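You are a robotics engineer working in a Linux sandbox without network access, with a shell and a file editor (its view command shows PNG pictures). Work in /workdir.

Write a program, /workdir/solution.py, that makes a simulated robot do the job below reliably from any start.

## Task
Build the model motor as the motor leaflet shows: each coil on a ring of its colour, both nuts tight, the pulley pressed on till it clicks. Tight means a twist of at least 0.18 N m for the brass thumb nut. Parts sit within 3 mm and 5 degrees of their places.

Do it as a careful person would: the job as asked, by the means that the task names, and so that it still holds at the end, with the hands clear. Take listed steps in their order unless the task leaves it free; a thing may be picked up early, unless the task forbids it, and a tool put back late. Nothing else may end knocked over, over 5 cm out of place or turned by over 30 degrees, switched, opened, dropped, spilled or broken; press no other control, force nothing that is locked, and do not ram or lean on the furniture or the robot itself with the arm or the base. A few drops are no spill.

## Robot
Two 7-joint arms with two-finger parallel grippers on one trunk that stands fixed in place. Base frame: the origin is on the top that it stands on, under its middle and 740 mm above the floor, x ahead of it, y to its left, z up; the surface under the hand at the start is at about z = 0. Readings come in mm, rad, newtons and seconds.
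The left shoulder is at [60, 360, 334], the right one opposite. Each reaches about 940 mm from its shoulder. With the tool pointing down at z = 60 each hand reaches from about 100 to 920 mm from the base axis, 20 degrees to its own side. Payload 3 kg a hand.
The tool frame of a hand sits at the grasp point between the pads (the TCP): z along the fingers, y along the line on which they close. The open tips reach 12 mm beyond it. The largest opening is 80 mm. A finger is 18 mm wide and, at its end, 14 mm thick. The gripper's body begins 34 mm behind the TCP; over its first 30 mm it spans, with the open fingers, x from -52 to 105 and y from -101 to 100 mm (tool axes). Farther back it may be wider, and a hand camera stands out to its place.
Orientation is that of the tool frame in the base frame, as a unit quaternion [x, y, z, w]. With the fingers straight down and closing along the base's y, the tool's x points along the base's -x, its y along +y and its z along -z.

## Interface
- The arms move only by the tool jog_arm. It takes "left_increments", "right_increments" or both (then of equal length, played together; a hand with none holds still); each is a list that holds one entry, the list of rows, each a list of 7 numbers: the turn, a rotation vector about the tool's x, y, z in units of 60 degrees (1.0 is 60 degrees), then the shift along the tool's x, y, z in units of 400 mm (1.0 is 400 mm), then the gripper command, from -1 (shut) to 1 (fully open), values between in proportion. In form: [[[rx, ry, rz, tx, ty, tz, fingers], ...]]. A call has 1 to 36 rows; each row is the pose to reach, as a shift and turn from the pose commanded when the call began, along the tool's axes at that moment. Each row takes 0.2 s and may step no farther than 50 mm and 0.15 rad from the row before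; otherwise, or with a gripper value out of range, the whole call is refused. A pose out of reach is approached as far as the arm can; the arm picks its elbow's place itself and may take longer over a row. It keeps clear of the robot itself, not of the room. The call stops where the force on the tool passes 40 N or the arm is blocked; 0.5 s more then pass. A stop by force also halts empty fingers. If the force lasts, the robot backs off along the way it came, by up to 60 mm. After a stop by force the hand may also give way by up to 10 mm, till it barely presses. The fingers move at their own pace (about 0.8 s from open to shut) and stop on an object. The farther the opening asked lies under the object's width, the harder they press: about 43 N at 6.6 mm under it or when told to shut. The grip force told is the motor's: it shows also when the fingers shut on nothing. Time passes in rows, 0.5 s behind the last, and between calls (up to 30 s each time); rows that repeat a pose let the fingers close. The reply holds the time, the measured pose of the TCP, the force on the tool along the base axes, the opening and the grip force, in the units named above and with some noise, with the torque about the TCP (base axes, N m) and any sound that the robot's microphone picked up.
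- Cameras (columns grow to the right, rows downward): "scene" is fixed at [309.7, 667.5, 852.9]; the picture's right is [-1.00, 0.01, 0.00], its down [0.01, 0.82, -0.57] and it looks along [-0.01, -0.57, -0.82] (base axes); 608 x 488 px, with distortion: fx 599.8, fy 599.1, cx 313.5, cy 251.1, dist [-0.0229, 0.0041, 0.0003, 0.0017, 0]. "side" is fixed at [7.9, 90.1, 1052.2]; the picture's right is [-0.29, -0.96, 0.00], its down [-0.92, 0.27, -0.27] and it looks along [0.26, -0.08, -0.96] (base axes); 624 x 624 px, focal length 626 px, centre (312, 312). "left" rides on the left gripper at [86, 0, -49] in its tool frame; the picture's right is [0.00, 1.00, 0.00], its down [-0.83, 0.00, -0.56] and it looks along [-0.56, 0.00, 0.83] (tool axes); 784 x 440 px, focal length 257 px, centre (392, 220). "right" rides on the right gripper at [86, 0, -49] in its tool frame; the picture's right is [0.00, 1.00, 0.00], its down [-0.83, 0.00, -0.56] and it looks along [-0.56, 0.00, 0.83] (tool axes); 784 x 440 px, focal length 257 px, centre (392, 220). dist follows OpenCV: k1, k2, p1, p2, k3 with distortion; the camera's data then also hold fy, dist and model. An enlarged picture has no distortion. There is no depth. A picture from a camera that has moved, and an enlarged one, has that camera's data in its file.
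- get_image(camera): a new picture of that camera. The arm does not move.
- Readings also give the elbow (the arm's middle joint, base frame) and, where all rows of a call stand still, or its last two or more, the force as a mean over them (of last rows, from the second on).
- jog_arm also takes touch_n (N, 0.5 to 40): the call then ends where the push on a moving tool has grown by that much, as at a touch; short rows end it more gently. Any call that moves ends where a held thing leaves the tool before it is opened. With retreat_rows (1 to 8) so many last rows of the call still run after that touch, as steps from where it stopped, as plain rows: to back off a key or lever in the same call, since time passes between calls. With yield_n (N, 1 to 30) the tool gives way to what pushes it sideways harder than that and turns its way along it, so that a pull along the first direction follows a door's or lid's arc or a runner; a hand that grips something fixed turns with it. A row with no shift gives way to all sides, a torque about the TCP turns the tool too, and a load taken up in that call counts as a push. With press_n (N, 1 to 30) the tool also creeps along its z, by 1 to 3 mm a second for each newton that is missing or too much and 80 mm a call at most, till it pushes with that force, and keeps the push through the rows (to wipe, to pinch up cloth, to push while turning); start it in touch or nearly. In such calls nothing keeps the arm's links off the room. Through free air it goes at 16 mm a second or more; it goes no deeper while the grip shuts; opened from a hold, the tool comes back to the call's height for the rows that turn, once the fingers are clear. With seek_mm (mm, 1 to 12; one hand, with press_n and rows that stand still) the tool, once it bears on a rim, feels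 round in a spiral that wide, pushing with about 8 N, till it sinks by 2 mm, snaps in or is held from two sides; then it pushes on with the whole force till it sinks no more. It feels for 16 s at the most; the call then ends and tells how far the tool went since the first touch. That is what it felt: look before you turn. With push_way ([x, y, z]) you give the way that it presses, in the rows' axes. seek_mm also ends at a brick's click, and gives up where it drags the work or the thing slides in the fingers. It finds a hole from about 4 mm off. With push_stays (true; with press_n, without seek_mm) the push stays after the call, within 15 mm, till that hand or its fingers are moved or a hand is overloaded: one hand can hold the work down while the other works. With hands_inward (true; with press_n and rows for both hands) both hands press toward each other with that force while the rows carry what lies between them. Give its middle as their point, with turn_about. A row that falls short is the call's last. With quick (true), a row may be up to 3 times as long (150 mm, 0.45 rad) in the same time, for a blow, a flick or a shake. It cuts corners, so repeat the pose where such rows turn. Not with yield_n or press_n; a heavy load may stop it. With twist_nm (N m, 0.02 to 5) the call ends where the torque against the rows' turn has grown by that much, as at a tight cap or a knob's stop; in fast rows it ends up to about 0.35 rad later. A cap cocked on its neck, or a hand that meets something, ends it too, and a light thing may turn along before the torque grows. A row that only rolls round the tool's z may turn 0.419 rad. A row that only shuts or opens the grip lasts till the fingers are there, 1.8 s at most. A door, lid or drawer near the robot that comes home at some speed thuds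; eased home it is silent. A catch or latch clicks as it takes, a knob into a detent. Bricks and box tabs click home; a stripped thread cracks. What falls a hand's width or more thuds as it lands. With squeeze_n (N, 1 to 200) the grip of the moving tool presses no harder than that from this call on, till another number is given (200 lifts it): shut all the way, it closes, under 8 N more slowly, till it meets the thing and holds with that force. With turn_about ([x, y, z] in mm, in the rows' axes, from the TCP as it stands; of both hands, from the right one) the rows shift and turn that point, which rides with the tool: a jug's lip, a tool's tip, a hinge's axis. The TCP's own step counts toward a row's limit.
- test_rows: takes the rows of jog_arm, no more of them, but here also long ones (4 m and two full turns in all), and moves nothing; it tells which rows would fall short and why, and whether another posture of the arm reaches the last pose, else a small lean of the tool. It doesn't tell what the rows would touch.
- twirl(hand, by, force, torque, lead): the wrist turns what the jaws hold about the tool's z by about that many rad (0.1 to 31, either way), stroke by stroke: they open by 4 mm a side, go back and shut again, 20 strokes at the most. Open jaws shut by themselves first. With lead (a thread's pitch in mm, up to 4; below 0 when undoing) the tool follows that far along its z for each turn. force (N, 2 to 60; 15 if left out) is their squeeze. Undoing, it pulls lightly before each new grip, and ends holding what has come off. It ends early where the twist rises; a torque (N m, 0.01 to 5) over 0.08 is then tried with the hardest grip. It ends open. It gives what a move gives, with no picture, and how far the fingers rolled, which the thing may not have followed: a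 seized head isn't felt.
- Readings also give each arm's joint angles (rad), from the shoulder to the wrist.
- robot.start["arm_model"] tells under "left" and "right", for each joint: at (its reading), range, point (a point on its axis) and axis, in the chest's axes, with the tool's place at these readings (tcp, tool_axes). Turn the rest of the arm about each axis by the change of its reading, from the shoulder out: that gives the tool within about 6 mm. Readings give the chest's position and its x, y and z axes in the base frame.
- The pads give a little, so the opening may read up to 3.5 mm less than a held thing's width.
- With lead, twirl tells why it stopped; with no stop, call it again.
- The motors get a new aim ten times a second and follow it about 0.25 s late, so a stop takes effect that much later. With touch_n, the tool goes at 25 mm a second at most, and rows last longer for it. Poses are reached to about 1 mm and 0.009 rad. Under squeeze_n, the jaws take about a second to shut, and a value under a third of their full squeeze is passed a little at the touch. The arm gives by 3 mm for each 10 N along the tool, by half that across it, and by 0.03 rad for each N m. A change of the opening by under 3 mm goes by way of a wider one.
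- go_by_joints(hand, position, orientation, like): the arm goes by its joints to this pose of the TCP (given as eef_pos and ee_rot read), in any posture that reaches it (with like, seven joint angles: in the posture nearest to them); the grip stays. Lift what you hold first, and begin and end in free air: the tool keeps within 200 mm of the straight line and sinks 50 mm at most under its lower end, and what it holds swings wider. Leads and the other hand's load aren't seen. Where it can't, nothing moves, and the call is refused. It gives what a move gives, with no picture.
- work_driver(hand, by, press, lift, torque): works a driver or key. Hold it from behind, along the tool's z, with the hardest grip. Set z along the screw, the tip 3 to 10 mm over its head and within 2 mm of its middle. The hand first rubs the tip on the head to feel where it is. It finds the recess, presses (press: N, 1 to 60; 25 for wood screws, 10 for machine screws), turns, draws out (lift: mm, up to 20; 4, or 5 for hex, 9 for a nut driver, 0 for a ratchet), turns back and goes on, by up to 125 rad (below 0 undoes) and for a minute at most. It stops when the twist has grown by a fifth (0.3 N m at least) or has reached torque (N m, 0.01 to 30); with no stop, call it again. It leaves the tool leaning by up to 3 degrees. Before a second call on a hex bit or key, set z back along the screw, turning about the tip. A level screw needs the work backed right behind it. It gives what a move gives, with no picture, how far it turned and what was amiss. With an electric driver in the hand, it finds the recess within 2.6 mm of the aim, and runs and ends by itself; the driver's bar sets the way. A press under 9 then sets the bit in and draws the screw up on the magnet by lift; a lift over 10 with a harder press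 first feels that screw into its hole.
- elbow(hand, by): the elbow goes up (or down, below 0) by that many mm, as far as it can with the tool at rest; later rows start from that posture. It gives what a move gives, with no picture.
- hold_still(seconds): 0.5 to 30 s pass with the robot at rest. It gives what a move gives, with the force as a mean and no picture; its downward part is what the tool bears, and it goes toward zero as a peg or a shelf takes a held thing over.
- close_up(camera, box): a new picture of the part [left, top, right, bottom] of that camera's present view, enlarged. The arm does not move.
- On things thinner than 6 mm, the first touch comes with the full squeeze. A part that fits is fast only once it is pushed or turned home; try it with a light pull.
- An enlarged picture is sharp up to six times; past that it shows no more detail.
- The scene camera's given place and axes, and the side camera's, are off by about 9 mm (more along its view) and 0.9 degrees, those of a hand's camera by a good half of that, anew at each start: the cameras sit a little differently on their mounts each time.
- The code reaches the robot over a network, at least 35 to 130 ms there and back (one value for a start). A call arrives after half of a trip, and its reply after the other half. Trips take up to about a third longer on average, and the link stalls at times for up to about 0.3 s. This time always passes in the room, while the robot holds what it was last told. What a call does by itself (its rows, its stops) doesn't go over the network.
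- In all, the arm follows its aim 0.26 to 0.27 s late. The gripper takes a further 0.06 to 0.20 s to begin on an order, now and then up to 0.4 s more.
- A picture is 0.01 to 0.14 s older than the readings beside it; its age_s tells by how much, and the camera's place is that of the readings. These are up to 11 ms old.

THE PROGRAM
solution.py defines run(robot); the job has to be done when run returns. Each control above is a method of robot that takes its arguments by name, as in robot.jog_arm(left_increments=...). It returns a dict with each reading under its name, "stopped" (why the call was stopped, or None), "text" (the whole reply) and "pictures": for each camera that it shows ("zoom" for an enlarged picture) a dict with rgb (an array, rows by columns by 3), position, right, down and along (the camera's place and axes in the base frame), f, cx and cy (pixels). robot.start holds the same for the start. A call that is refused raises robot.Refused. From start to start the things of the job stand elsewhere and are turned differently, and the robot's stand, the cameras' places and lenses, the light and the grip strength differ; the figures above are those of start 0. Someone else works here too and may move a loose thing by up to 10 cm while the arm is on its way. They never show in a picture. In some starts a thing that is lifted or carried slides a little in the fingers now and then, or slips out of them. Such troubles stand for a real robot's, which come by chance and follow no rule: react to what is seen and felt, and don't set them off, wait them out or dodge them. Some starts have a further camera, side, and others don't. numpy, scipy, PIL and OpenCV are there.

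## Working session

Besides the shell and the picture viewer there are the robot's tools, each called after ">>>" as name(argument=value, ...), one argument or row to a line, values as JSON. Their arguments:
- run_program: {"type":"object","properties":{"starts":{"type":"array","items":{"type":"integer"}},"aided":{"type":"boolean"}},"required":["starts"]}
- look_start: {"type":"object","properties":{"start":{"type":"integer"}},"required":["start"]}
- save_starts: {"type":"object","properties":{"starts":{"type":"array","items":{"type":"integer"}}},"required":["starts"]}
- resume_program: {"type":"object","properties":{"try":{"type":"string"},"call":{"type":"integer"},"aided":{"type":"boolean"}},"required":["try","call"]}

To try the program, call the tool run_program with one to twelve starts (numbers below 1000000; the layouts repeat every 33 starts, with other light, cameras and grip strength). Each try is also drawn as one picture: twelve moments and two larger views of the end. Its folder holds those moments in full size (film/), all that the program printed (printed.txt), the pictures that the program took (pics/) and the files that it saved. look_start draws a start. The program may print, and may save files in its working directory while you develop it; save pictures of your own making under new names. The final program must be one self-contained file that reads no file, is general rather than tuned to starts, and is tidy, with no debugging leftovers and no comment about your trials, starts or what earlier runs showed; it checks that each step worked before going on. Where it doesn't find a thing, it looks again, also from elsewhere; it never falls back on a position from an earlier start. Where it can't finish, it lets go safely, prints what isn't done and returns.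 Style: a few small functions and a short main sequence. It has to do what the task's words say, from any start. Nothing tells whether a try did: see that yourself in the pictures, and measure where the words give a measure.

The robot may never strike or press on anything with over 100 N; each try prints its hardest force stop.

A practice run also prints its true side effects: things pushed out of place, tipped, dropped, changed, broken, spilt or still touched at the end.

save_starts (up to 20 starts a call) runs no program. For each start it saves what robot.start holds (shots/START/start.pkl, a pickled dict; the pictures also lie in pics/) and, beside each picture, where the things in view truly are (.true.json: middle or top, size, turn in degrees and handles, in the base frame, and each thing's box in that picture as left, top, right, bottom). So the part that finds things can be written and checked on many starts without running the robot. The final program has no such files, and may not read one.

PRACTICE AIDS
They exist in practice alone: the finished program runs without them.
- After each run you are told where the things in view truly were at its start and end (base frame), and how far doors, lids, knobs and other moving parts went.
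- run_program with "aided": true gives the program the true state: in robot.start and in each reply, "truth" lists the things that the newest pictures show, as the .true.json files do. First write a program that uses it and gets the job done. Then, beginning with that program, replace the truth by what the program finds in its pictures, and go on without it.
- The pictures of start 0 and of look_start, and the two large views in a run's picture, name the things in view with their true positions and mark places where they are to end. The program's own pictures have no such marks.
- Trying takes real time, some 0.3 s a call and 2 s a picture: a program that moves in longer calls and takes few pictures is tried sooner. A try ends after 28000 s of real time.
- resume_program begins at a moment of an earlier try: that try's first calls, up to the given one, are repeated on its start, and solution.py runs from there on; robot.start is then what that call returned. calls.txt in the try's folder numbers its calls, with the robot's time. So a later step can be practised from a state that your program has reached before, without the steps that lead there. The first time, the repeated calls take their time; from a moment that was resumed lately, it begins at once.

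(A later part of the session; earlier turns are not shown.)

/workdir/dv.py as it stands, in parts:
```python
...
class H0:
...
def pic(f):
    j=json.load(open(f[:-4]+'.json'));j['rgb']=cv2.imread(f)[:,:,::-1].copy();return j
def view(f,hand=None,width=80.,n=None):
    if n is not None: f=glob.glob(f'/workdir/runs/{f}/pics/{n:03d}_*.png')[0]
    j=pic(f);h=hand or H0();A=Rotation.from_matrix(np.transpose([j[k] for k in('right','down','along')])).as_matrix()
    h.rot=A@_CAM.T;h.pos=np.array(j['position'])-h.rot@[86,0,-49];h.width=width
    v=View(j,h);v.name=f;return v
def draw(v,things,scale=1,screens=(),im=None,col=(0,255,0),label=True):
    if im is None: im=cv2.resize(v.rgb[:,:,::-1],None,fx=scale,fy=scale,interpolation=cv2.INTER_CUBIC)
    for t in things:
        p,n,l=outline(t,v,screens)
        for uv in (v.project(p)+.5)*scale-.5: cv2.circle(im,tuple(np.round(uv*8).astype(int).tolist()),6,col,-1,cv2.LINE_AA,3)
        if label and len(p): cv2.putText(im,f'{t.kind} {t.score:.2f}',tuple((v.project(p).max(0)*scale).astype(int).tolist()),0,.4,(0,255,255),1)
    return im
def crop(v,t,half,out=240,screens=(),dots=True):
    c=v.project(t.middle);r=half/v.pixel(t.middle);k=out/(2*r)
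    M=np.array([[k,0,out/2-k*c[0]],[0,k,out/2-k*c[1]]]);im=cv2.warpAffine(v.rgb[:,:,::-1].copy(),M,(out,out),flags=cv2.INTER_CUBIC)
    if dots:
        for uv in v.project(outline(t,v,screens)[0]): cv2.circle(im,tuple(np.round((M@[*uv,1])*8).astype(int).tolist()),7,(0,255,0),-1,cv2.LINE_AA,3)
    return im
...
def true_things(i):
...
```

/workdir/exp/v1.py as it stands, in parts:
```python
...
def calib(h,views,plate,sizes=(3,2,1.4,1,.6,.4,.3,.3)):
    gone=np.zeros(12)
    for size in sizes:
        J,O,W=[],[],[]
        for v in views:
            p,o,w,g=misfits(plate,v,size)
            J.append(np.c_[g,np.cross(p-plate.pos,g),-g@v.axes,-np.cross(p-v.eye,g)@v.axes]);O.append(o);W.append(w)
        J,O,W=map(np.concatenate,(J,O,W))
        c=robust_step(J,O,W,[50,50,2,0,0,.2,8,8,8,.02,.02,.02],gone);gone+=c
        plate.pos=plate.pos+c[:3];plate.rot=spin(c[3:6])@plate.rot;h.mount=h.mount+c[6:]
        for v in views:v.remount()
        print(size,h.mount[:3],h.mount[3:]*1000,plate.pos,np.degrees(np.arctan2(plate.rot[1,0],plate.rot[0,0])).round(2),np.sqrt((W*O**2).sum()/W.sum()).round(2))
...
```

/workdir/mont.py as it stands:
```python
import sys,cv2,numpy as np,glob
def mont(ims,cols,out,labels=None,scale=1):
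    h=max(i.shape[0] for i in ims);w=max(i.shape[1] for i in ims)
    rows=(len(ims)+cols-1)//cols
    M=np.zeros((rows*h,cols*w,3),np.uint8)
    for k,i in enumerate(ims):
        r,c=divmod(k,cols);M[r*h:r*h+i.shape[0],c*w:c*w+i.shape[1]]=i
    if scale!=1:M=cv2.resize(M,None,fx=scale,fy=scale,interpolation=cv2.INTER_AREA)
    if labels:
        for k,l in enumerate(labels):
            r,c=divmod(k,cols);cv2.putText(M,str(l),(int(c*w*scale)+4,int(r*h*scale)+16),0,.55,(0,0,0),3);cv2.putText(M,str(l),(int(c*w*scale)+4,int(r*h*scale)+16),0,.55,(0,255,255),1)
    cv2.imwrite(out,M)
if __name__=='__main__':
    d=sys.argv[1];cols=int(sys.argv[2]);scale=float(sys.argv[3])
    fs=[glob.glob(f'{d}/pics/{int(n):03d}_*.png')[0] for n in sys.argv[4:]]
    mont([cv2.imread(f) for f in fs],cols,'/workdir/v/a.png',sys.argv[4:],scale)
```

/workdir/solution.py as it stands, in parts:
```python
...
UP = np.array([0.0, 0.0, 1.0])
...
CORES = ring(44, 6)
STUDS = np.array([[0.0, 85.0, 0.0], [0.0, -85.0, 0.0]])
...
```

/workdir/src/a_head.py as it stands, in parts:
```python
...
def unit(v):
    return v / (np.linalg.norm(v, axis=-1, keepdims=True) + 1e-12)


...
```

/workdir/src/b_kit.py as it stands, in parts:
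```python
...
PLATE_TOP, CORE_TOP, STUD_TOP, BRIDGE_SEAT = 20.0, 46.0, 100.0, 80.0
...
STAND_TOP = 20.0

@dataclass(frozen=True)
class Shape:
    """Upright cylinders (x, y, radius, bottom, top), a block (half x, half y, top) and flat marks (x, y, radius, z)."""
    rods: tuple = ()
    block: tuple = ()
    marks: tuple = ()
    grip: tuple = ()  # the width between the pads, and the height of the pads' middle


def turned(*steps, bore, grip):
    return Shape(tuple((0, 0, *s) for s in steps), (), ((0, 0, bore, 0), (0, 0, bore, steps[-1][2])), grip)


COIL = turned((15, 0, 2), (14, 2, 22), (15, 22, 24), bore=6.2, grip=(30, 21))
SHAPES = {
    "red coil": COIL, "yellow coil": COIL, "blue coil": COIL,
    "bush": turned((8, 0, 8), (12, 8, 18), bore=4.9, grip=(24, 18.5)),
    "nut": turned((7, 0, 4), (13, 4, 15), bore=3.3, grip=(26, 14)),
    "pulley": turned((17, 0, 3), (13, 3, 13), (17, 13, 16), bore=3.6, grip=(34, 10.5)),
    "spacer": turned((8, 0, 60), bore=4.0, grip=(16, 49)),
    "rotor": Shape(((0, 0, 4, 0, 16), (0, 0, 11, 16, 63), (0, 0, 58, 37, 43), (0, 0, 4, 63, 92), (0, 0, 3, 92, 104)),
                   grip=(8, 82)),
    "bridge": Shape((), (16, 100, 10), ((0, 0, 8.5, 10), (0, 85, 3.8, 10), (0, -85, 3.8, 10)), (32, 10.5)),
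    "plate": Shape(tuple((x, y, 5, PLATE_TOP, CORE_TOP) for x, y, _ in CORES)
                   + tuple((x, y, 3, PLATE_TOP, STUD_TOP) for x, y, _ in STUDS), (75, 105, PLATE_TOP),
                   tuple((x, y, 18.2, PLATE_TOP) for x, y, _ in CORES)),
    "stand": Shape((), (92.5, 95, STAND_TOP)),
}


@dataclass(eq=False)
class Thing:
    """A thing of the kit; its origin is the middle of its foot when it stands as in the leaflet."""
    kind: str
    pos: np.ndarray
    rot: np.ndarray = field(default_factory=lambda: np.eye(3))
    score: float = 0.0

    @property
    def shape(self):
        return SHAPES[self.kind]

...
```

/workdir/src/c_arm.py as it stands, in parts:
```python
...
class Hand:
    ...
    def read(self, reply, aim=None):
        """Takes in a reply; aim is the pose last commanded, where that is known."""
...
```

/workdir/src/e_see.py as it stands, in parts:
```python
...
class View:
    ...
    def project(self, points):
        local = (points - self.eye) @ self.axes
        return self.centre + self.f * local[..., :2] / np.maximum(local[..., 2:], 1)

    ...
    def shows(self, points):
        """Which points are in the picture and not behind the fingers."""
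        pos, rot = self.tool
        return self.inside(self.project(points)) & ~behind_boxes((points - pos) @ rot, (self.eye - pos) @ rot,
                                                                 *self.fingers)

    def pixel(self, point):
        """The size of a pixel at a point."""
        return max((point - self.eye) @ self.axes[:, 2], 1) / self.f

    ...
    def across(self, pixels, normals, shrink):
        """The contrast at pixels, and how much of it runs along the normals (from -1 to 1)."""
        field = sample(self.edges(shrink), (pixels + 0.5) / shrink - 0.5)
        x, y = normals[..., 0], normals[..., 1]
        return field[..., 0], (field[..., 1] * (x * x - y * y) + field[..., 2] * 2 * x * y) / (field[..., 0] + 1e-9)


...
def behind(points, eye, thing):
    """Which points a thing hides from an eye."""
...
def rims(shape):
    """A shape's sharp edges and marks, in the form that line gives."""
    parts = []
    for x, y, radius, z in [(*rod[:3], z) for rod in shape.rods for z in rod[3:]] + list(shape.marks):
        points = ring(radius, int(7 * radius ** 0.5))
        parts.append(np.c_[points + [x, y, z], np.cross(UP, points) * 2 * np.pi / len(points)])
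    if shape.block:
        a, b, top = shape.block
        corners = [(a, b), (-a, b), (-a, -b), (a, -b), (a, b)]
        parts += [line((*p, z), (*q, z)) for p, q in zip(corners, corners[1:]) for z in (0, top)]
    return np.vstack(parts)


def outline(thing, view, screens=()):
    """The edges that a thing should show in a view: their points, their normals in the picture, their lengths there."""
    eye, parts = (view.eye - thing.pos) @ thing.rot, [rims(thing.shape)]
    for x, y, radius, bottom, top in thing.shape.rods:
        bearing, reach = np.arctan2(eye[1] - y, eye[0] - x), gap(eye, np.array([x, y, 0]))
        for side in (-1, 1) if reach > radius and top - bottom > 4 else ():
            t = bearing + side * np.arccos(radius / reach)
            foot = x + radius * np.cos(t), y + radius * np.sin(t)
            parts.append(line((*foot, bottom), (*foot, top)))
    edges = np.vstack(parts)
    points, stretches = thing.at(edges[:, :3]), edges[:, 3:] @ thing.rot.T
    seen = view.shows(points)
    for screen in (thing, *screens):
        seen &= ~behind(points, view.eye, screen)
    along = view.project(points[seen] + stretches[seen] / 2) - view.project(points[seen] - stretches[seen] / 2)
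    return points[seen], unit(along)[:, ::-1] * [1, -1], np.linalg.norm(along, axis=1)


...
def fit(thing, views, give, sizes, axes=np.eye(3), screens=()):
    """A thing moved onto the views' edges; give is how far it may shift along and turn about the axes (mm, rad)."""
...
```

View /workdir/v/a.png

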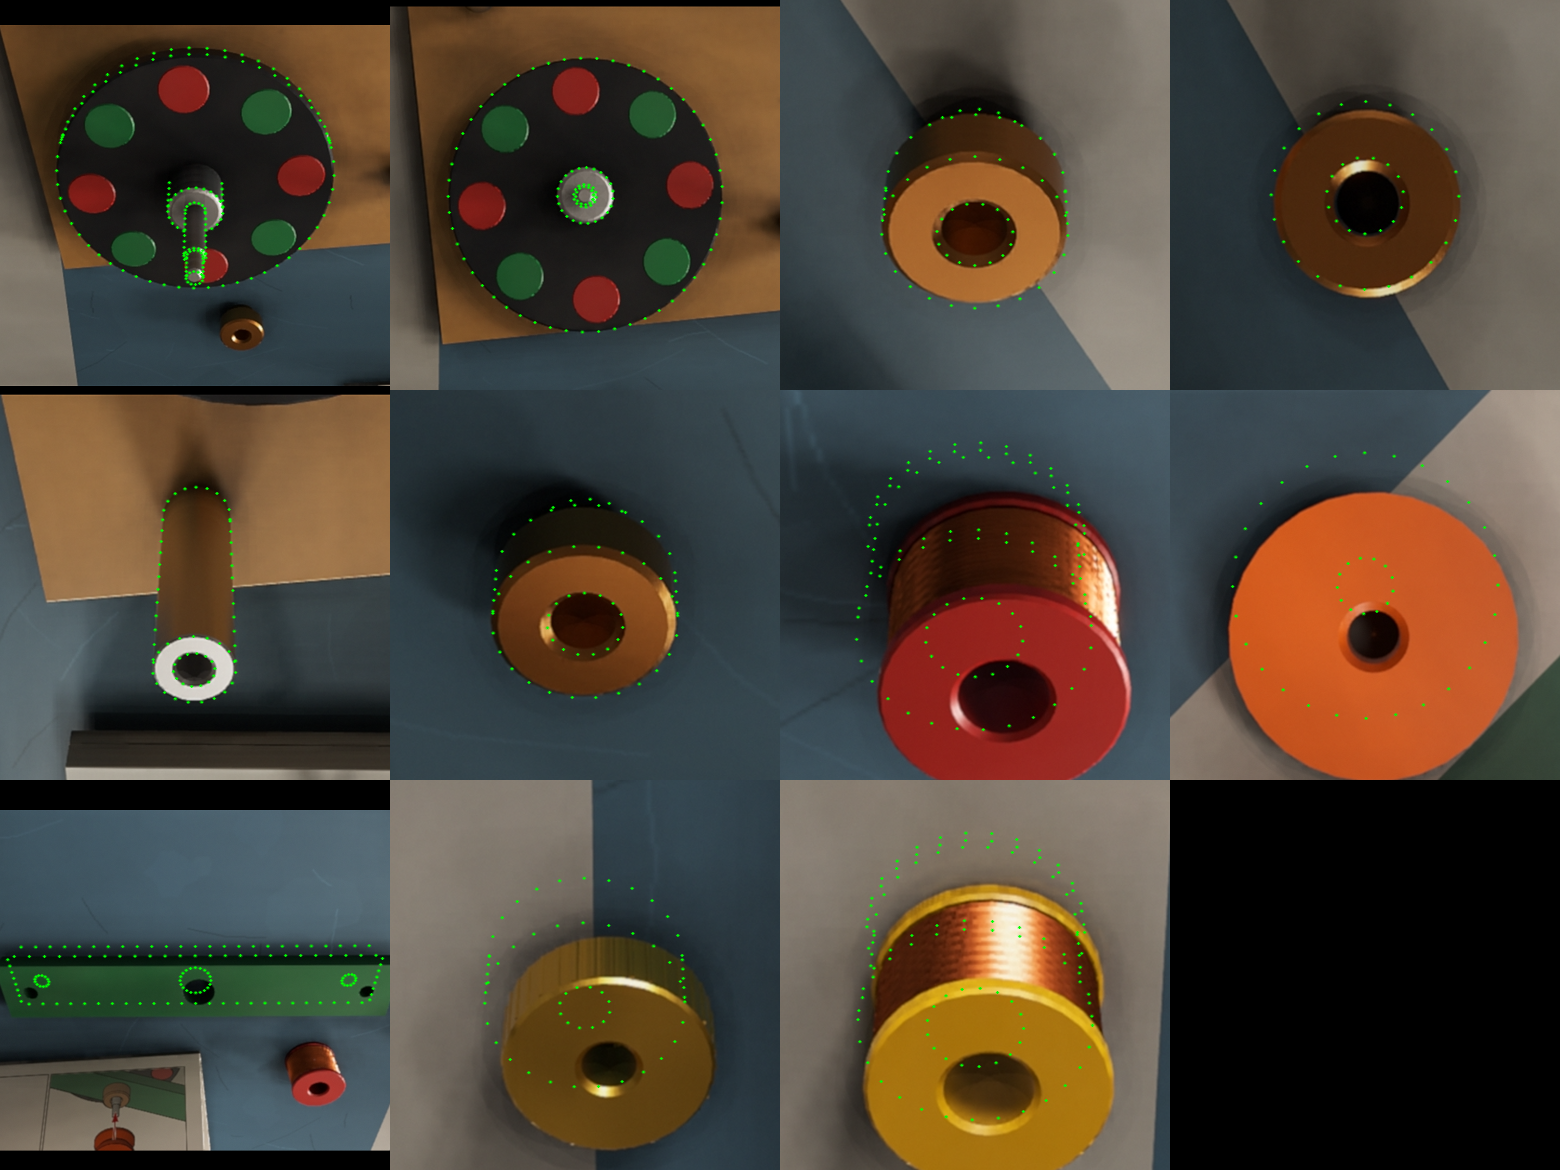

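```bash
cd /workdir && cat > exp/v3.py <<'E'
import sys;sys.path.insert(0,'/workdir');sys.path.insert(0,'/workdir/exp')
from dv import *
from v1 import calib
h=H0();vs=[view('004_start0',h,n=n) for n in (7,9,12,14,16,19,21)]
plate=Thing('plate',np.array([315.,30,0]));calib(h,vs,plate,(5,4,3,2,1.4,1,.6,.4,.3,.3))
# (r,z) map for a turned part
def rz(views,pos,rs,zs):
    out=np.zeros((len(zs),len(rs)))
    t=np.linspace(0,2*np.pi,90,endpoint=False);u=np.c_[np.cos(t),np.sin(t),0*t];w=np.cross(UP,u)
    for v in views:
        for i,z in enumerate(zs):
            p=pos+rs[:,None,None]*u+z*UP
            px=v.project(p);n=unit(v.project(p+.1*w)-px)[...,::-1]*[1,-1]
            c,a=v.across(px,n,1);out[i]+=(a*c/(c+.05)).mean(1)/len(views)
    return out
import matplotlib
E
python3 exp/v3.py 2>&1 | tail -5; grep -n "close_up\|get_image" runs/013_start0/log.txt | head -5; ls runs/0{08,13,14,15,16,17}_*/pics | tr '\n' ' '
```

```text
0.3 [-0.9  -4.17 12.47] [-2.71  5.39  4.42] [315.54  29.85   1.14] 0.12 0.74
Traceback (most recent call last):
  File "/workdir/exp/v3.py", line 16, in <module>
    import matplotlib
ModuleNotFoundError: No module named 'matplotlib'
10:  #7 get_image l  
17:  #12 get_image l  
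24:  #17 get_image l  
29:  #21 close_up l {'box': [261, 256, 522, 403]} 
33:  #24 get_image l  
runs/008_start0/pics: 000_left.json 000_left.png 000_right.json 000_right.png 000_scene.json 000_scene.png 000_side.json 000_side.png 019_zoom.json 019_zoom.png 025_left.json 025_left.png 026_zoom.json 026_zoom.png 032_zoom.json 032_zoom.png 036_zoom.json 036_zoom.png 053_zoom.json 053_zoom.png 059_right.json 059_right.png 060_zoom.json 060_zoom.png 067_zoom.json 067_zoom.png 070_zoom.json 070_zoom.png 087_zoom.json 087_zoom.png 090_left.json 090_left.png 091_zoom.json 091_zoom.png 100_zoom.json 100_zoom.png 103_zoom.json 103_zoom.png 116_zoom.json 116_zoom.png 119_left.json 119_left.png 120_zoom.json 120_zoom.png 129_zoom.json 129_zoom.png 132_zoom.json 132_zoom.png 149_zoom.json 149_zoom.png  runs/013_start0/pics: 000_left.json 000_left.png 000_right.json 000_right.png 000_scene.json 000_scene.png 000_side.json 000_side.png 008_left.json 008_left.png 014_left.json 014_left.png 020_left.json 020_left.png 025_zoom.json 025_zoom.png 028_left.json 028_left.png 029_zoom.json 029_zoom.png 034_zoom.json 034_zoom.png 037_zoom.json 037_zoom.png 045_right.json 045_right.png 050_zoom.json 050_zoom.png 055_right.json 055_right.png 056_zoom.json 056_zoom.png 060_zoom.json 060_zoom.png 063_zoom.json 063_zoom.png 069_left.json 069_left.png 074_zoom.json 074_zoom.png 078_left.json 078_left.png 079_zoom.json 079_zoom.png 084_zoom.json 084_zoom.png 087_zoom.json 087_zoom.png 092_left.json 092_left.png 096_zoom.json 096_zoom.png 100_left.json 100_left.png 101_zoom.json 101_zoom.png 106_zoom.json 106_zoom.png 109_zoom.json 109_zoom.png 117_right.json 117_right.png 121_zoom.json 121_zoom.png 124_right.json 124_right.png 126_zoom.json 126_zoom.png 129_zoom.json 129_zoom.png 132_zoom.json 132_zoom.png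  runs/014_start0/pics: 133_side.json 133_side.png 150_right.json 150_right.png 155_zoom.json 155_zoom.png 160_right.json 160_right.png 161_zoom.json 161_zoom.png 165_zoom.json 165_zoom.png 168_zoom.json 168_zoom.png 183_right.json 183_right.png 187_zoom.json 187_zoom.png 194_right.json 194_right.png 195_zoom.json 195_zoom.png 198_zoom.json 198_zoom.png 201_zoom.json 201_zoom.png 210_left.json 210_left.png 214_zoom.json 214_zoom.png 215_zoom.json 215_zoom.png 221_left.json 221_left.png 222_zoom.json 222_zoom.png 223_zoom.json 223_zoom.png 226_zoom.json 226_zoom.png 229_zoom.json 229_zoom.png 233_left.json 233_left.png 238_zoom.json 238_zoom.png 241_left.json 241_left.png 242_zoom.json 242_zoom.png 247_zoom.json 247_zoom.png 250_zoom.json 250_zoom.png 262_left.json 262_left.png 267_zoom.json 267_zoom.png 270_left.json 270_left.png 271_zoom.json 271_zoom.png 276_zoom.json 276_zoom.png 279_zoom.json 279_zoom.png  runs/015_start0/pics: 255_side.json 255_side.png 259_left.json 259_left.png 264_zoom.json 264_zoom.png 268_left.json 268_left.png 269_zoom.json 269_zoom.png 272_zoom.json 272_zoom.png 275_zoom.json 275_zoom.png 280_left.json 280_left.png 284_zoom.json 284_zoom.png 287_left.json 287_left.png 288_zoom.json 288_zoom.png 291_zoom.json 291_zoom.png 294_zoom.json 294_zoom.png 299_left.json 299_left.png 303_zoom.json 303_zoom.png 306_left.json 306_left.png 307_zoom.json 307_zoom.png 310_zoom.json 310_zoom.png 313_zoom.json 313_zoom.png 316_zoom.json 316_zoom.png 319_zoom.json 319_zoom.png 321_zoom.json 321_zoom.png 326_right.json 326_right.png 330_zoom.json 330_zoom.png 333_right.json 333_right.png 334_zoom.json 334_zoom.png 337_zoom.json 337_zoom.png 340_zoom.json 340_zoom.png 343_zoom.json 343_zoom.png 346_zoom.json 346_zoom.png 348_zoom.json 348_zoom.png  runs/016_start0/pics: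 000_left.json 000_left.png 000_right.json 000_right.png 000_scene.json 000_scene.png 000_side.json 000_side.png 001_side.json 001_side.png 032_left.json 032_left.png 037_zoom.json 037_zoom.png 043_left.json 043_left.png 044_zoom.json 044_zoom.png 047_zoom.json 047_zoom.png 055_zoom.json 055_zoom.png 058_zoom.json 058_zoom.png 063_left.json 063_left.png 068_zoom.json 068_zoom.png 071_left.json 071_left.png 072_zoom.json 072_zoom.png 076_zoom.json 076_zoom.png 079_zoom.json 079_zoom.png 089_left.json 089_left.png 093_zoom.json 093_zoom.png 097_left.json 097_left.png 098_zoom.json 098_zoom.png 103_zoom.json 103_zoom.png 106_zoom.json 106_zoom.png 111_left.json 111_left.png 116_zoom.json 116_zoom.png 119_left.json 119_left.png 120_zoom.json 120_zoom.png 124_zoom.json 124_zoom.png 127_zoom.json 127_zoom.png 132_left.json 132_left.png 136_zoom.json 136_zoom.png 140_left.json 140_left.png 141_zoom.json 141_zoom.png 144_zoom.json 144_zoom.png 147_zoom.json 147_zoom.png 150_zoom.json 150_zoom.png 153_zoom.json 153_zoom.png 163_zoom.json 163_zoom.png 165_zoom.json 165_zoom.png 166_zoom.json 166_zoom.png  runs/017_start28/pics: 000_left.json 000_left.png 000_right.json 000_right.png 000_scene.json 000_scene.png 000_side.json 000_side.png 001_side.json 001_side.png 009_right.json 009_right.png 014_zoom.json 014_zoom.png 019_right.json 019_right.png 020_zoom.json 020_zoom.png 023_zoom.json 023_zoom.png 025_zoom.json 025_zoom.png 028_zoom.json 028_zoom.png 030_zoom.json 030_zoom.png 032_zoom.json 032_zoom.png 035_zoom.json 035_zoom.png 037_zoom.json 037_zoom.png 038_zoom.json 038_zoom.png 040_zoom.json 040_zoom.png 044_zoom.json 044_zoom.png 048_zoom.json 048_zoom.png 
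```

```bash
cd /workdir && cat > exp/v3.py <<'E'
import sys;sys.path.insert(0,'/workdir');sys.path.insert(0,'/workdir/exp')
from dv import *
def rz(views,poss,rs,zs):
    out=np.zeros((len(zs),len(rs)))
    t=np.linspace(0,2*np.pi,90,endpoint=False);u=np.c_[np.cos(t),np.sin(t),0*t];w=np.cross(UP,u)
    for v in views:
      for pos in poss:
        for i,z in enumerate(zs):
            p=pos+rs[:,None,None]*u+z*UP
            px=v.project(p);n=unit(v.project(p+.1*w)-px)[...,::-1]*[1,-1]
            c,a=v.across(px,n,1);out[i]+=(a*c/(c+.15)).mean(1)/len(views)/len(poss)
    from scipy.ndimage import maximum_filter
    pk=np.argwhere((out==maximum_filter(out,7))&(out>.3*out.max()))
    return sorted([(round(float(out[i,j]),2),round(float(rs[j]),2),round(float(zs[i]),2)) for i,j in pk])[::-1][:9]
if __name__=='__main__':
    h=H0([1.3,.57,-2.9,-.0105,.0075,-.0091])
    vs=[view('006_start0',h,n=n) for n in (6,8,11,13,15,18,20,23)]
    P=np.array([315.2,30.05,.47])
    print('rings',rz(vs,P+CORES,np.arange(3,21,.1),np.arange(17,24,.1)))
    print('core top',rz(vs,P+CORES,np.arange(2,7,.1),np.arange(40,50,.1)))
    print('stud top',rz(vs,P+STUDS,np.arange(1,5,.1),np.arange(94,104,.1)))
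    print('hole',rz(vs,[P],np.arange(6,12,.1),np.arange(16,24,.1)))
    vs=[view('006_start0',h,n=n) for n in (31,34)]
    print('bush',rz(vs,[np.array([192.3,-98.9,0])],np.arange(3,14,.1),np.arange(5,22,.1)))
    vs=[view('006_start0',h,n=n) for n in (26,29)]
    print('rotor',rz(vs,[np.array([342.45,-253.2,4])],np.arange(1,13,.1),np.arange(40,108,.2)))
    print('rotor',rz(vs,[np.array([342.45,-253.2,4])],np.arange(54,62,.1),np.arange(30,48,.2)))
E
python3 exp/v3.py; python3 mont.py runs/016_start0 4 0.5 37 43 44 47 55 58 68 71 72 76 79 93 97 98 103 106 116 119 120 124 127 136 140 141 144 147 150 153
```

```text
rings [(0.66, 18.3, 19.9), (0.62, 13.1, 20.0), (0.55, 10.9, 20.0), (0.47, 8.0, 20.0), (0.42, 5.0, 20.2)]
core top [(0.48, 5.0, 44.1), (0.48, 3.5, 46.0)]
stud top [(0.11, 2.1, 103.9), (0.1, 3.1, 100.1), (0.09, 1.8, 100.6), (0.08, 3.8, 98.4), (0.06, 3.6, 95.7)]
hole [(0.83, 8.0, 19.6)]
bush [(0.63, 4.2, 17.1), (0.56, 12.0, 17.3), (0.52, 5.5, 18.2), (0.49, 11.1, 18.3), (0.47, 4.0, 20.4), (0.44, 4.3, 5.0), (0.42, 12.4, 9.1), (0.41, 11.9, 19.7), (0.39, 4.2, 7.4)]
rotor [(0.78, 11.2, 63.0), (0.55, 10.8, 66.0), (0.53, 9.6, 98.4), (0.51, 9.3, 64.0), (0.49, 11.5, 56.0), (0.48, 11.8, 46.8), (0.48, 11.8, 42.6), (0.48, 11.7, 50.8), (0.48, 1.9, 104.0)]
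rotor [(0.68, 57.9, 42.8), (0.64, 57.2, 44.4)]
```

View /workdir/v/a.png

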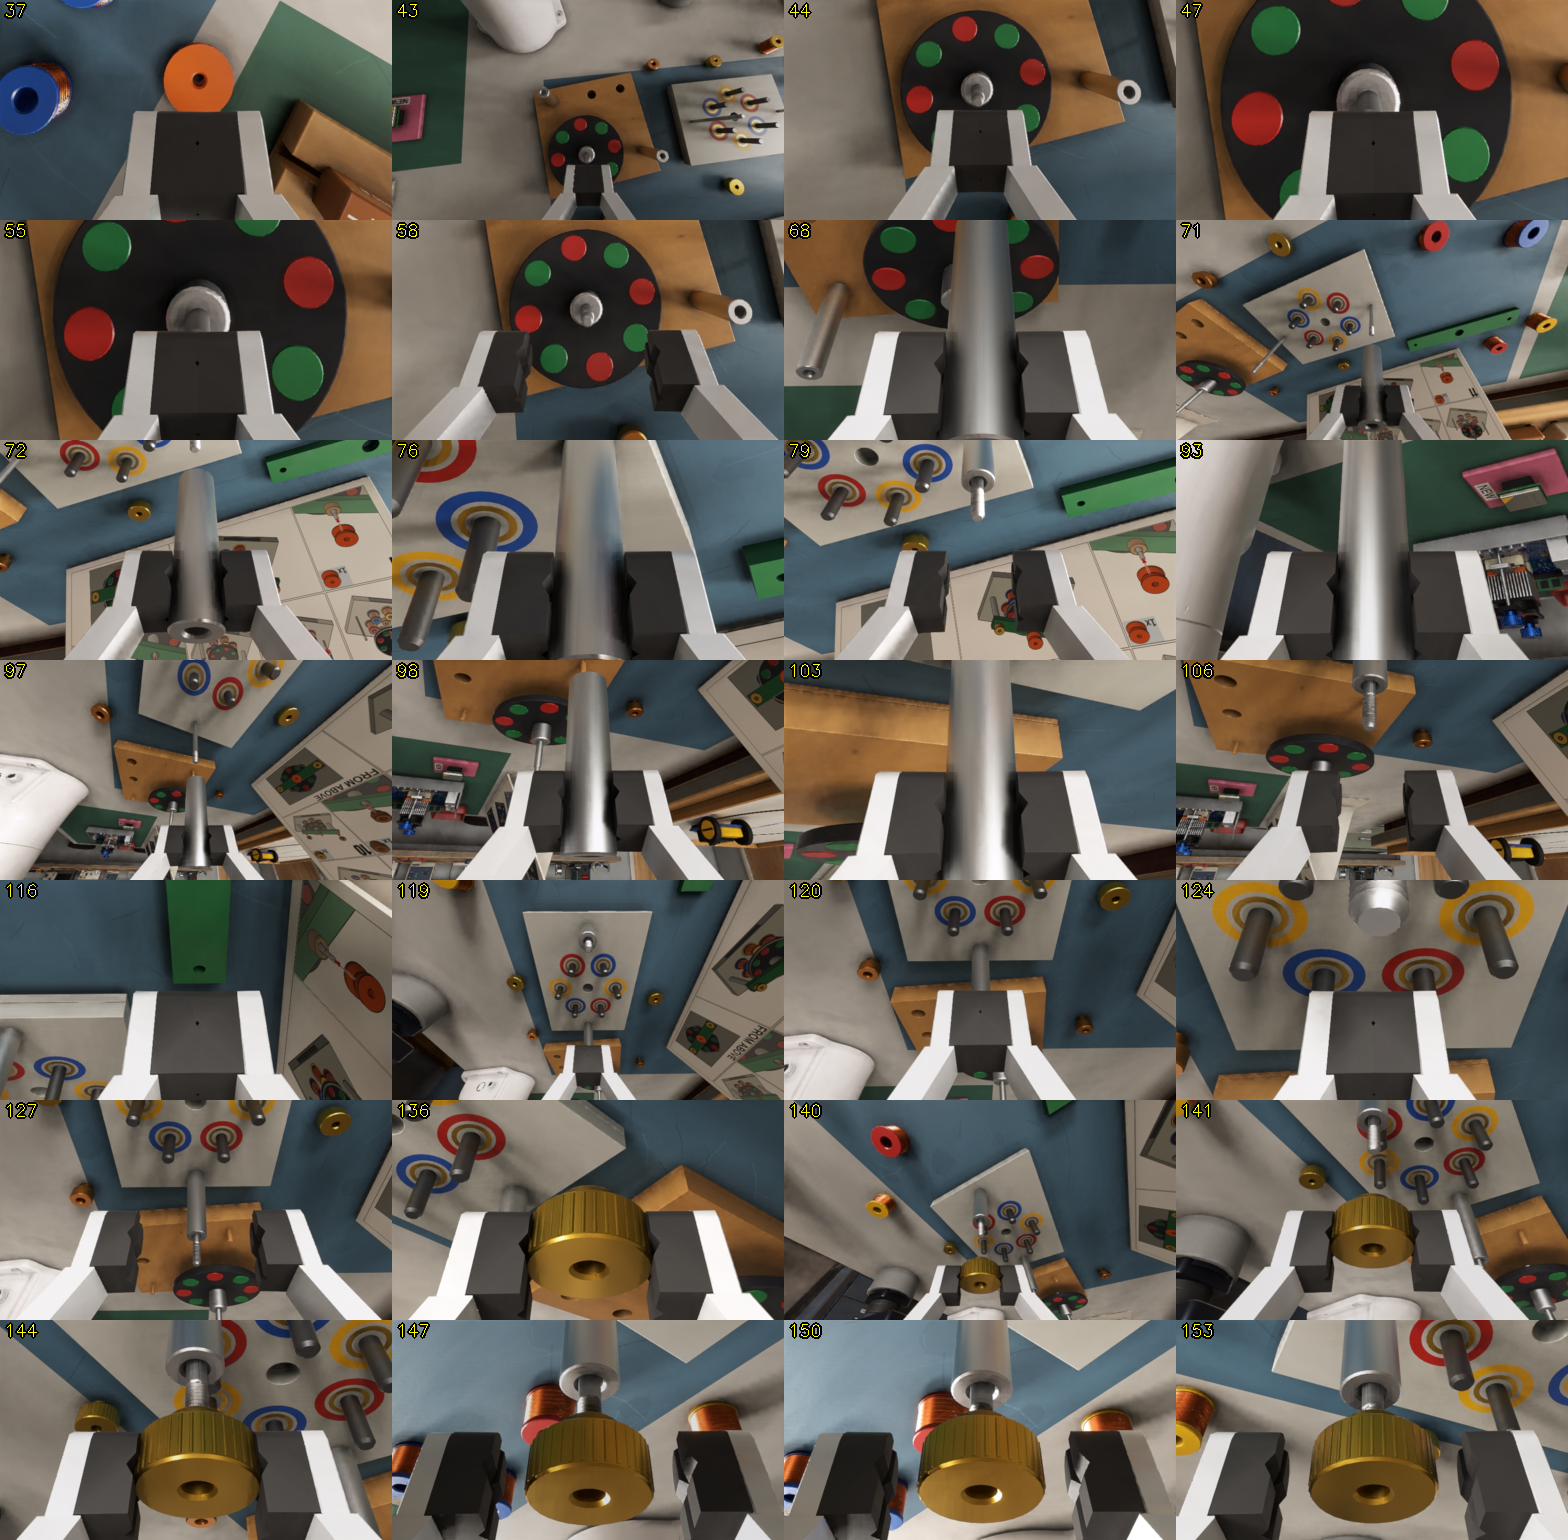

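```bash
cd /workdir && python3 - <<'E'
s=open('src/b_kit.py').read()
a=s.index('@dataclass(frozen=True)');b=s.index('@dataclass(eq=False)')
new='''@dataclass(frozen=True)
class Shape:
    """Upright cylinders (x, y, radius, bottom, top), a block (half x, half y, top) and round edges (x, y, radius, z)."""
    rods: tuple = ()
    block: tuple = ()
    circles: tuple = ()
    grip: tuple = ()  # the width between the pads, and the height of the pads' middle


def turned(*profile, grip=(), at=((0, 0, 0),)):
    """A round shape, from the corners (radius, z) of its profile; with at, one at each of several places."""
    steps = [(max(r, s), z, top) for (r, z), (s, top) in zip(profile, profile[1:]) if top > z]
    return Shape(tuple((x, y, *step) for x, y, _ in at for step in steps), (),
                 tuple((x, y, *corner) for x, y, _ in at for corner in profile), grip)


def slab(block, *features, grip=()):
    return Shape(sum((f.rods for f in features), ()), block, sum((f.circles for f in features), ()), grip)


COIL = turned((5.5, 1), (6.5, 0), (15, 0), (15, 2), (14, 2), (14, 22), (15, 22), (15, 23.7), (6.5, 24), (5.5, 23),
              grip=(30, 21))
SHAPES = {
    "red coil": COIL, "yellow coil": COIL, "blue coil": COIL,
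    "bush": turned((4.2, 1), (5.4, 0), (7, 0), (8, 1), (8, 8), (12, 8), (12, 17), (11, 18), (5.4, 18), (4.2, 17),
                   grip=(24, 18.5)),
    "nut": turned((3.2, 1), (4.3, 0), (7, 0), (7, 4), (13, 4), (13, 14), (12, 15), (4.3, 15), (3.2, 14), grip=(26, 14)),
    "pulley": turned((3.1, 1), (4.2, 0), (17, 0), (17, 3), (13, 3), (13, 13), (17, 13), (17, 16), (4.2, 16), (3.1, 15),
                     grip=(34, 10.5)),
    "spacer": turned((4, 0), (8, 0), (8, 60), (4, 60), grip=(16, 49)),
    "rotor": turned((4, 0), (4, 16), (11, 16), (11, 37), (58, 37), (58, 43), (11, 43), (11, 63), (4, 63), (4, 92),
                    (3, 92), (3, 103), (2, 104), grip=(8, 82)),
    "bridge": slab((16, 100, 10), turned((8.2, 10)), turned((3.8, 10), at=STUDS), grip=(32, 10.5)),
    "plate": slab((75, 105, PLATE_TOP), turned((18.3, 20), (13.1, 20), (5, 20), (5, 44), (3.5, CORE_TOP), at=CORES),
                  turned((3, 20), (3, STUD_TOP), at=STUDS), turned((8, 19.6))),
    "stand": slab((92.5, 95, STAND_TOP)),
}


'''
open('src/b_kit.py','w').write(s[:a]+new+s[b:])
s=open('src/e_see.py').read()
s=s.replace("for x, y, radius, z in [(*rod[:3], z) for rod in shape.rods for z in rod[3:]] + list(shape.marks):","for x, y, radius, z in shape.circles:")
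s=s.replace("A shape's sharp edges and marks, in","A shape's sharp edges, in")
s=s.replace("""    seen = view.shows(points)
    for screen in (thing, *screens):
        seen &= ~behind(points, view.eye, screen)
""","""    seen, raised = view.shows(points), points + 1.5 * unit(view.eye - points)
    for screen in (thing, *screens):
        seen &= ~behind(raised, view.eye, screen)
""")
open('src/e_see.py','w').write(s)
E
sed -i 's/\[50,50,2,0,0,.2,8,8,8,.02,.02,.02\]/[50,50,.02,0,0,.2,8,8,8,.02,.02,.02]/' exp/v1.py
cat > exp/v2.py <<'E'
import sys;sys.path.insert(0,'/workdir');sys.path.insert(0,'/workdir/exp')
from dv import *
from v1 import calib
R=H0();vs=[view('006_start0',R,n=n) for n in (6,8,11,13,15,18,20,23)]
import io,contextlib
def cal(h,vs):
    b=io.StringIO()
    with contextlib.redirect_stdout(b): calib(h,vs,Thing('plate',np.array([315.,30,0.3])),(5,4,3,2,1.4,1,.6,.4,.3,.3))
    print(b.getvalue().split('\n')[-2])
cal(R,vs)
L=H0();cal(L,[view('004_start0',L,n=n) for n in (7,9,12,14,16,19,21)])
T=true_things(0)
ims=[]
for f in sorted(glob.glob('runs/006_start0/pics/*_zoom.png')):
    n=int(os.path.basename(f)[:3])
    if not 25<n<58: continue
    v=view(f,R if n<42 else L)
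    t=min(T,key=lambda t:np.linalg.norm(v.project(t.middle)-[392,220]))
    g=fit(t,[v],[5,5,0,0,0,.1*(t.kind=='bridge')],(1.5,1,.6,.4,.3))
    print(n,t.kind,t.pos,g.pos,g.score.round(2),v.pixel(t.middle).round(2),v.rgb.shape)
    ims.append(crop(v,g,{'rotor':80,'bridge':110,'spacer':42}.get(t.kind,26),390))
mont(ims,4,'v/a.png')
E
python3 exp/v2.py
```

```text
0.3 [ 1.17  0.45 -2.92] [-10.62   7.89 -10.36] [315.22  29.99   0.32] 0.08 0.67
0.3 [-0.93 -2.83 13.08] [2.84 5.44 2.11] [315.47  29.8    0.33] 0.24 0.68
26 rotor [ 342. -253.    4.] [ 342.34 -253.19    4.  ] 0.69 0.34 (440, 784, 3)
29 rotor [ 342. -253.    4.] [ 342.31 -253.26    4.  ] 0.78 0.37 (440, 784, 3)
31 bush [192. -99.   0.] [192.37 -98.9    0.  ] 0.82 0.14 (440, 784, 3)
34 bush [192. -99.   0.] [192.21 -98.79   0.  ] 0.7 0.14 (440, 784, 3)
37 spacer [ 354. -155.   20.] [ 353.94 -154.93   20.  ] 0.79 0.23 (440, 784, 3)
39 bush [ 460. -228.    0.] [ 460.41 -227.81   -0.  ] 0.78 0.16 (440, 784, 3)
46 red coil [259. 221.   0.] [261.04 220.94  -0.  ] 0.77 0.13 (440, 784, 3)
49 pulley [251. 396.   0.] [252.11 395.68   0.  ] 0.82 0.12 (440, 784, 3)
52 bridge [435. 255.   0.] [436.39 254.92   0.  ] 0.8 0.4 (440, 784, 3)
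54 nut [197.  35.   0.] [197.09  34.06   0.  ] 0.68 0.15 (440, 784, 3)
57 yellow coil [172. 171.   0.] [172.45 169.89  -0.  ] 0.77 0.15 (440, 784, 3)
```

View /workdir/v/a.png

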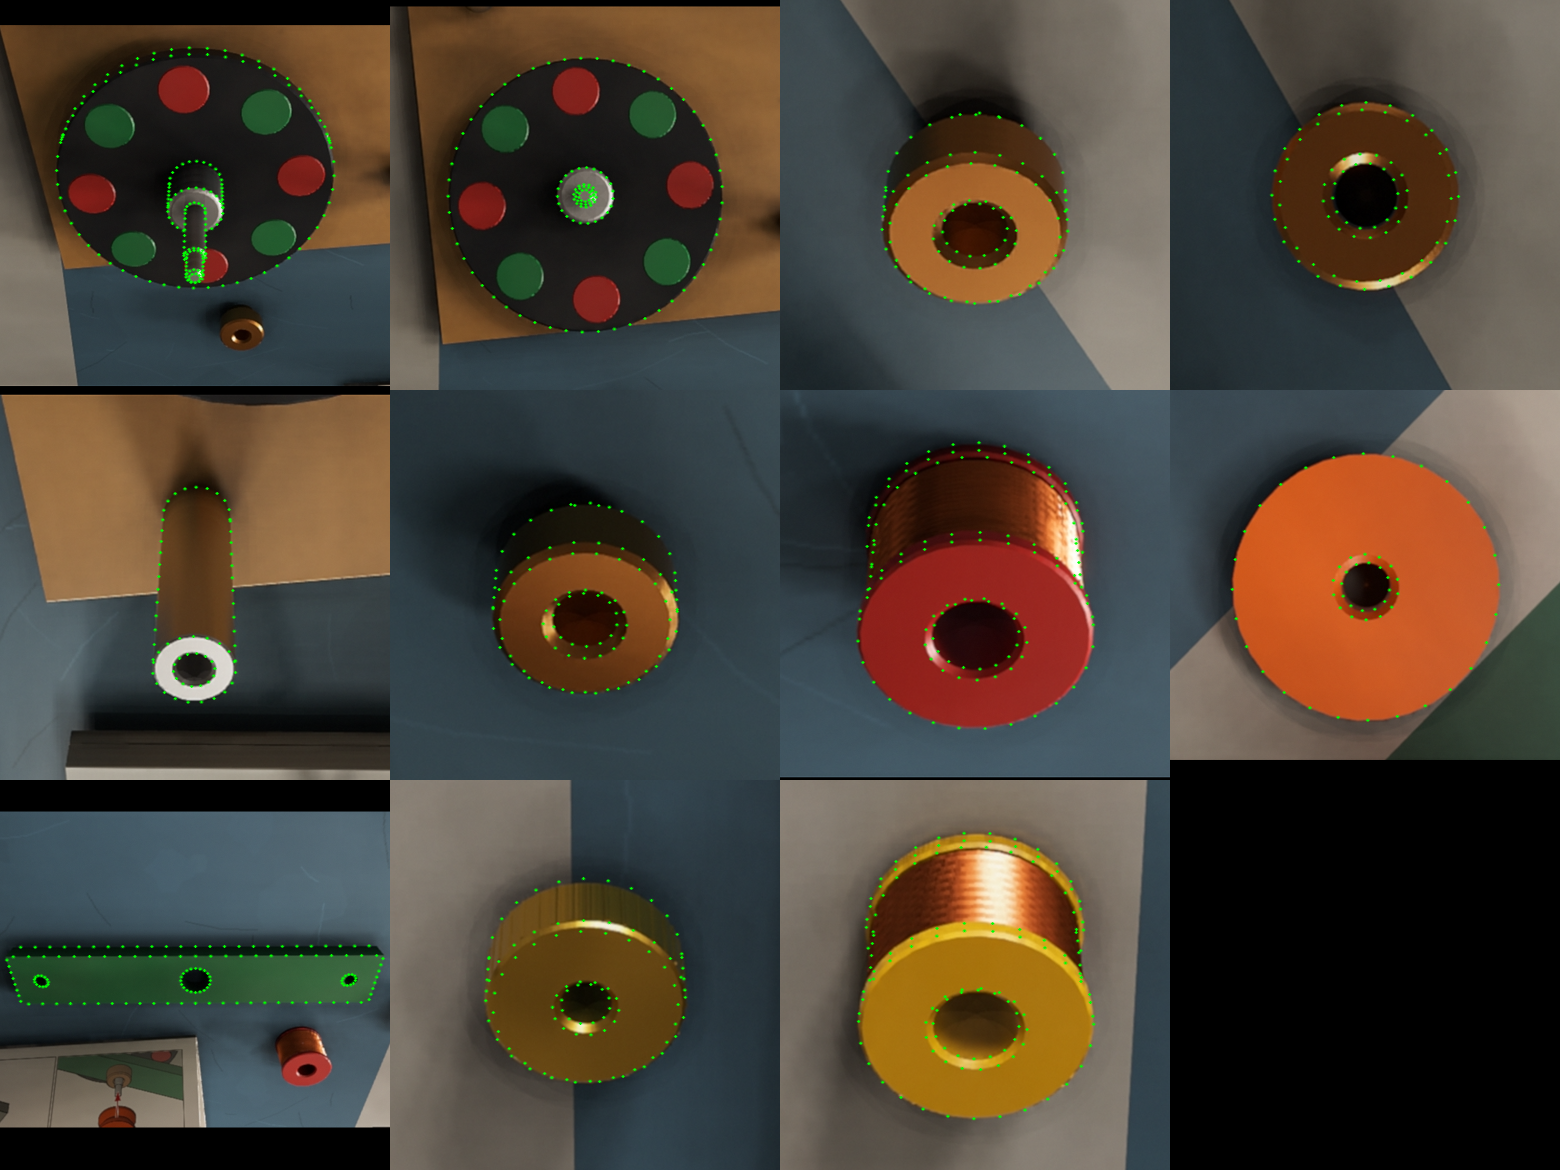

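```bash
cd /workdir && cat > exp/v4.py <<'E'
import sys;sys.path.insert(0,'/workdir');sys.path.insert(0,'/workdir/exp')
from dv import *
from v1 import calib
L=H0();vs=[view('004_start0',L,n=n) for n in (7,9,12,14,16,19,21)]
P=Thing('plate',np.array([315.,30,0.3]))
calib(L,vs,P,(6,5,4,3,3,2,2,1.4,1.4,1,1,.6,.6,.4,.3,.3))
for v in vs:
    g=fit(P,[v],[5,5,5,.05,.05,.05],(1.5,1,.6,.4,.3))
    print(v.eye,v.axes[:,2],v.f,v.pixel(P.pos).round(2),g.pos-P.pos,Rotation.from_matrix(g.rot@P.rot.T).as_rotvec()*1000,g.score.round(2),pic(v.name).get('age_s'))
mont([draw(v,[P]) for v in vs[:6]],2,'v/a.png')
E
python3 exp/v4.py; cat runs/004_start0/calls.txt | head -24 | cut -c1-150
```

```text
6 [-0.25 -0.22 14.08] [12.27  1.92  0.54] [315.04  29.45   0.3 ] 0.19 0.97
5 [ 0.08 -1.53 14.38] [9.06 1.54 0.78] [315.16  29.64   0.3 ] 0.24 0.8
4 [-0.28 -2.08 14.68] [ 6.24  3.34 -0.51] [315.3   29.83   0.3 ] 0.37 0.82
3 [-0.9  -3.06 14.89] [2.   5.34 0.59] [315.35  29.64   0.3 ] 0.31 0.82
3 [-0.91 -3.12 14.93] [1.73 5.34 0.74] [315.36  29.61   0.3 ] 0.3 0.81
2 [-0.93 -2.97 14.03] [2.25 5.4  1.39] [315.41  29.75   0.3 ] 0.28 0.6
2 [-0.91 -2.94 13.94] [2.36 5.33 1.28] [315.41  29.76   0.3 ] 0.3 0.59
1.4 [-0.84 -2.75 13.55] [3.02 5.13 2.41] [315.47  29.8    0.3 ] 0.23 0.54
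1.4 [-0.84 -2.73 13.52] [3.11 5.1  2.5 ] [315.47  29.8    0.3 ] 0.23 0.54
1 [-0.95 -2.77 13.38] [2.96 5.49 1.87] [315.46  29.8    0.31] 0.25 0.56
1 [-0.97 -2.77 13.37] [2.95 5.56 1.75] [315.46  29.79   0.31] 0.26 0.56
0.6 [-0.98 -2.93 13.17] [2.54 5.6  1.7 ] [315.46  29.79   0.32] 0.27 0.61
0.6 [-0.97 -2.97 13.15] [2.41 5.57 1.92] [315.46  29.79   0.32] 0.26 0.59
0.4 [-1.   -2.95 13.05] [2.47 5.66 1.76] [315.47  29.79   0.33] 0.27 0.66
0.3 [-0.94 -2.86 13.07] [2.73 5.44 2.1 ] [315.47  29.8    0.33] 0.24 0.68
0.3 [-0.93 -2.83 13.08] [2.83 5.43 2.13] [315.47  29.8    0.33] 0.24 0.68
[314.99   9.41 285.41] [-0.    0.01 -1.  ] 771.7 0.37 [-0.37 -0.02  0.22] [ 5.44  5.07 -0.43] 0.81 0.042
[317.42   9.89 285.12] [-0.  0. -1.] 769.0 0.37 [-0.08  0.    0.17] [-0.92  5.97 -0.52] 0.82 0.028
[316.25  13.44 285.2 ] [ 0.01  0.   -1.  ] 768.8 0.37 [0.02 0.28 0.19] [ 8.12  0.88 -0.65] 0.82 0.027
[316.33 191.68 277.89] [ 0.01 -0.56 -0.83] 768.8 0.42 [ 0.08  0.16 -0.09] [7.29 0.86 0.45] 0.8 0.025
[189.69 138.6  280.1 ] [ 0.4  -0.39 -0.83] 769.0 0.42 [-0.11 -0.03  0.34] [5.82 5.99 0.07] 0.74 0.042
[137.54  11.63 279.21] [ 0.56  0.   -0.83] 769.0 0.43 [-0.02 -0.04 -0.05] [0.45 6.01 0.96] 0.76 0.04
[445.87 140.39 279.81] [-0.39 -0.4  -0.83] 768.8 0.43 [0.11 0.27 0.32] [ 6.94 -4.17  0.24] 0.75 0.027
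1 3.0 s jog_arm
2 4.4 s jog_arm
3 6.1 s jog_arm
4 6.2 s get_image
5 8.2 s jog_arm
6 8.3 s close_up
7 10.6 s jog_arm
8 10.7 s close_up
9 14.5 s jog_arm
10 14.5 s close_up
11 16.5 s jog_arm
12 16.6 s close_up
13 18.6 s jog_arm
14 18.6 s close_up
15 20.6 s jog_arm
16 20.7 s close_up
17 24.9 s jog_arm
18 24.9 s close_up
19 26.7 s jog_arm
20 27.7 s jog_arm
21 28.7 s jog_arm
22 29.6 s jog_arm
23 30.6 s jog_arm
24 31.4 s jog_arm
```

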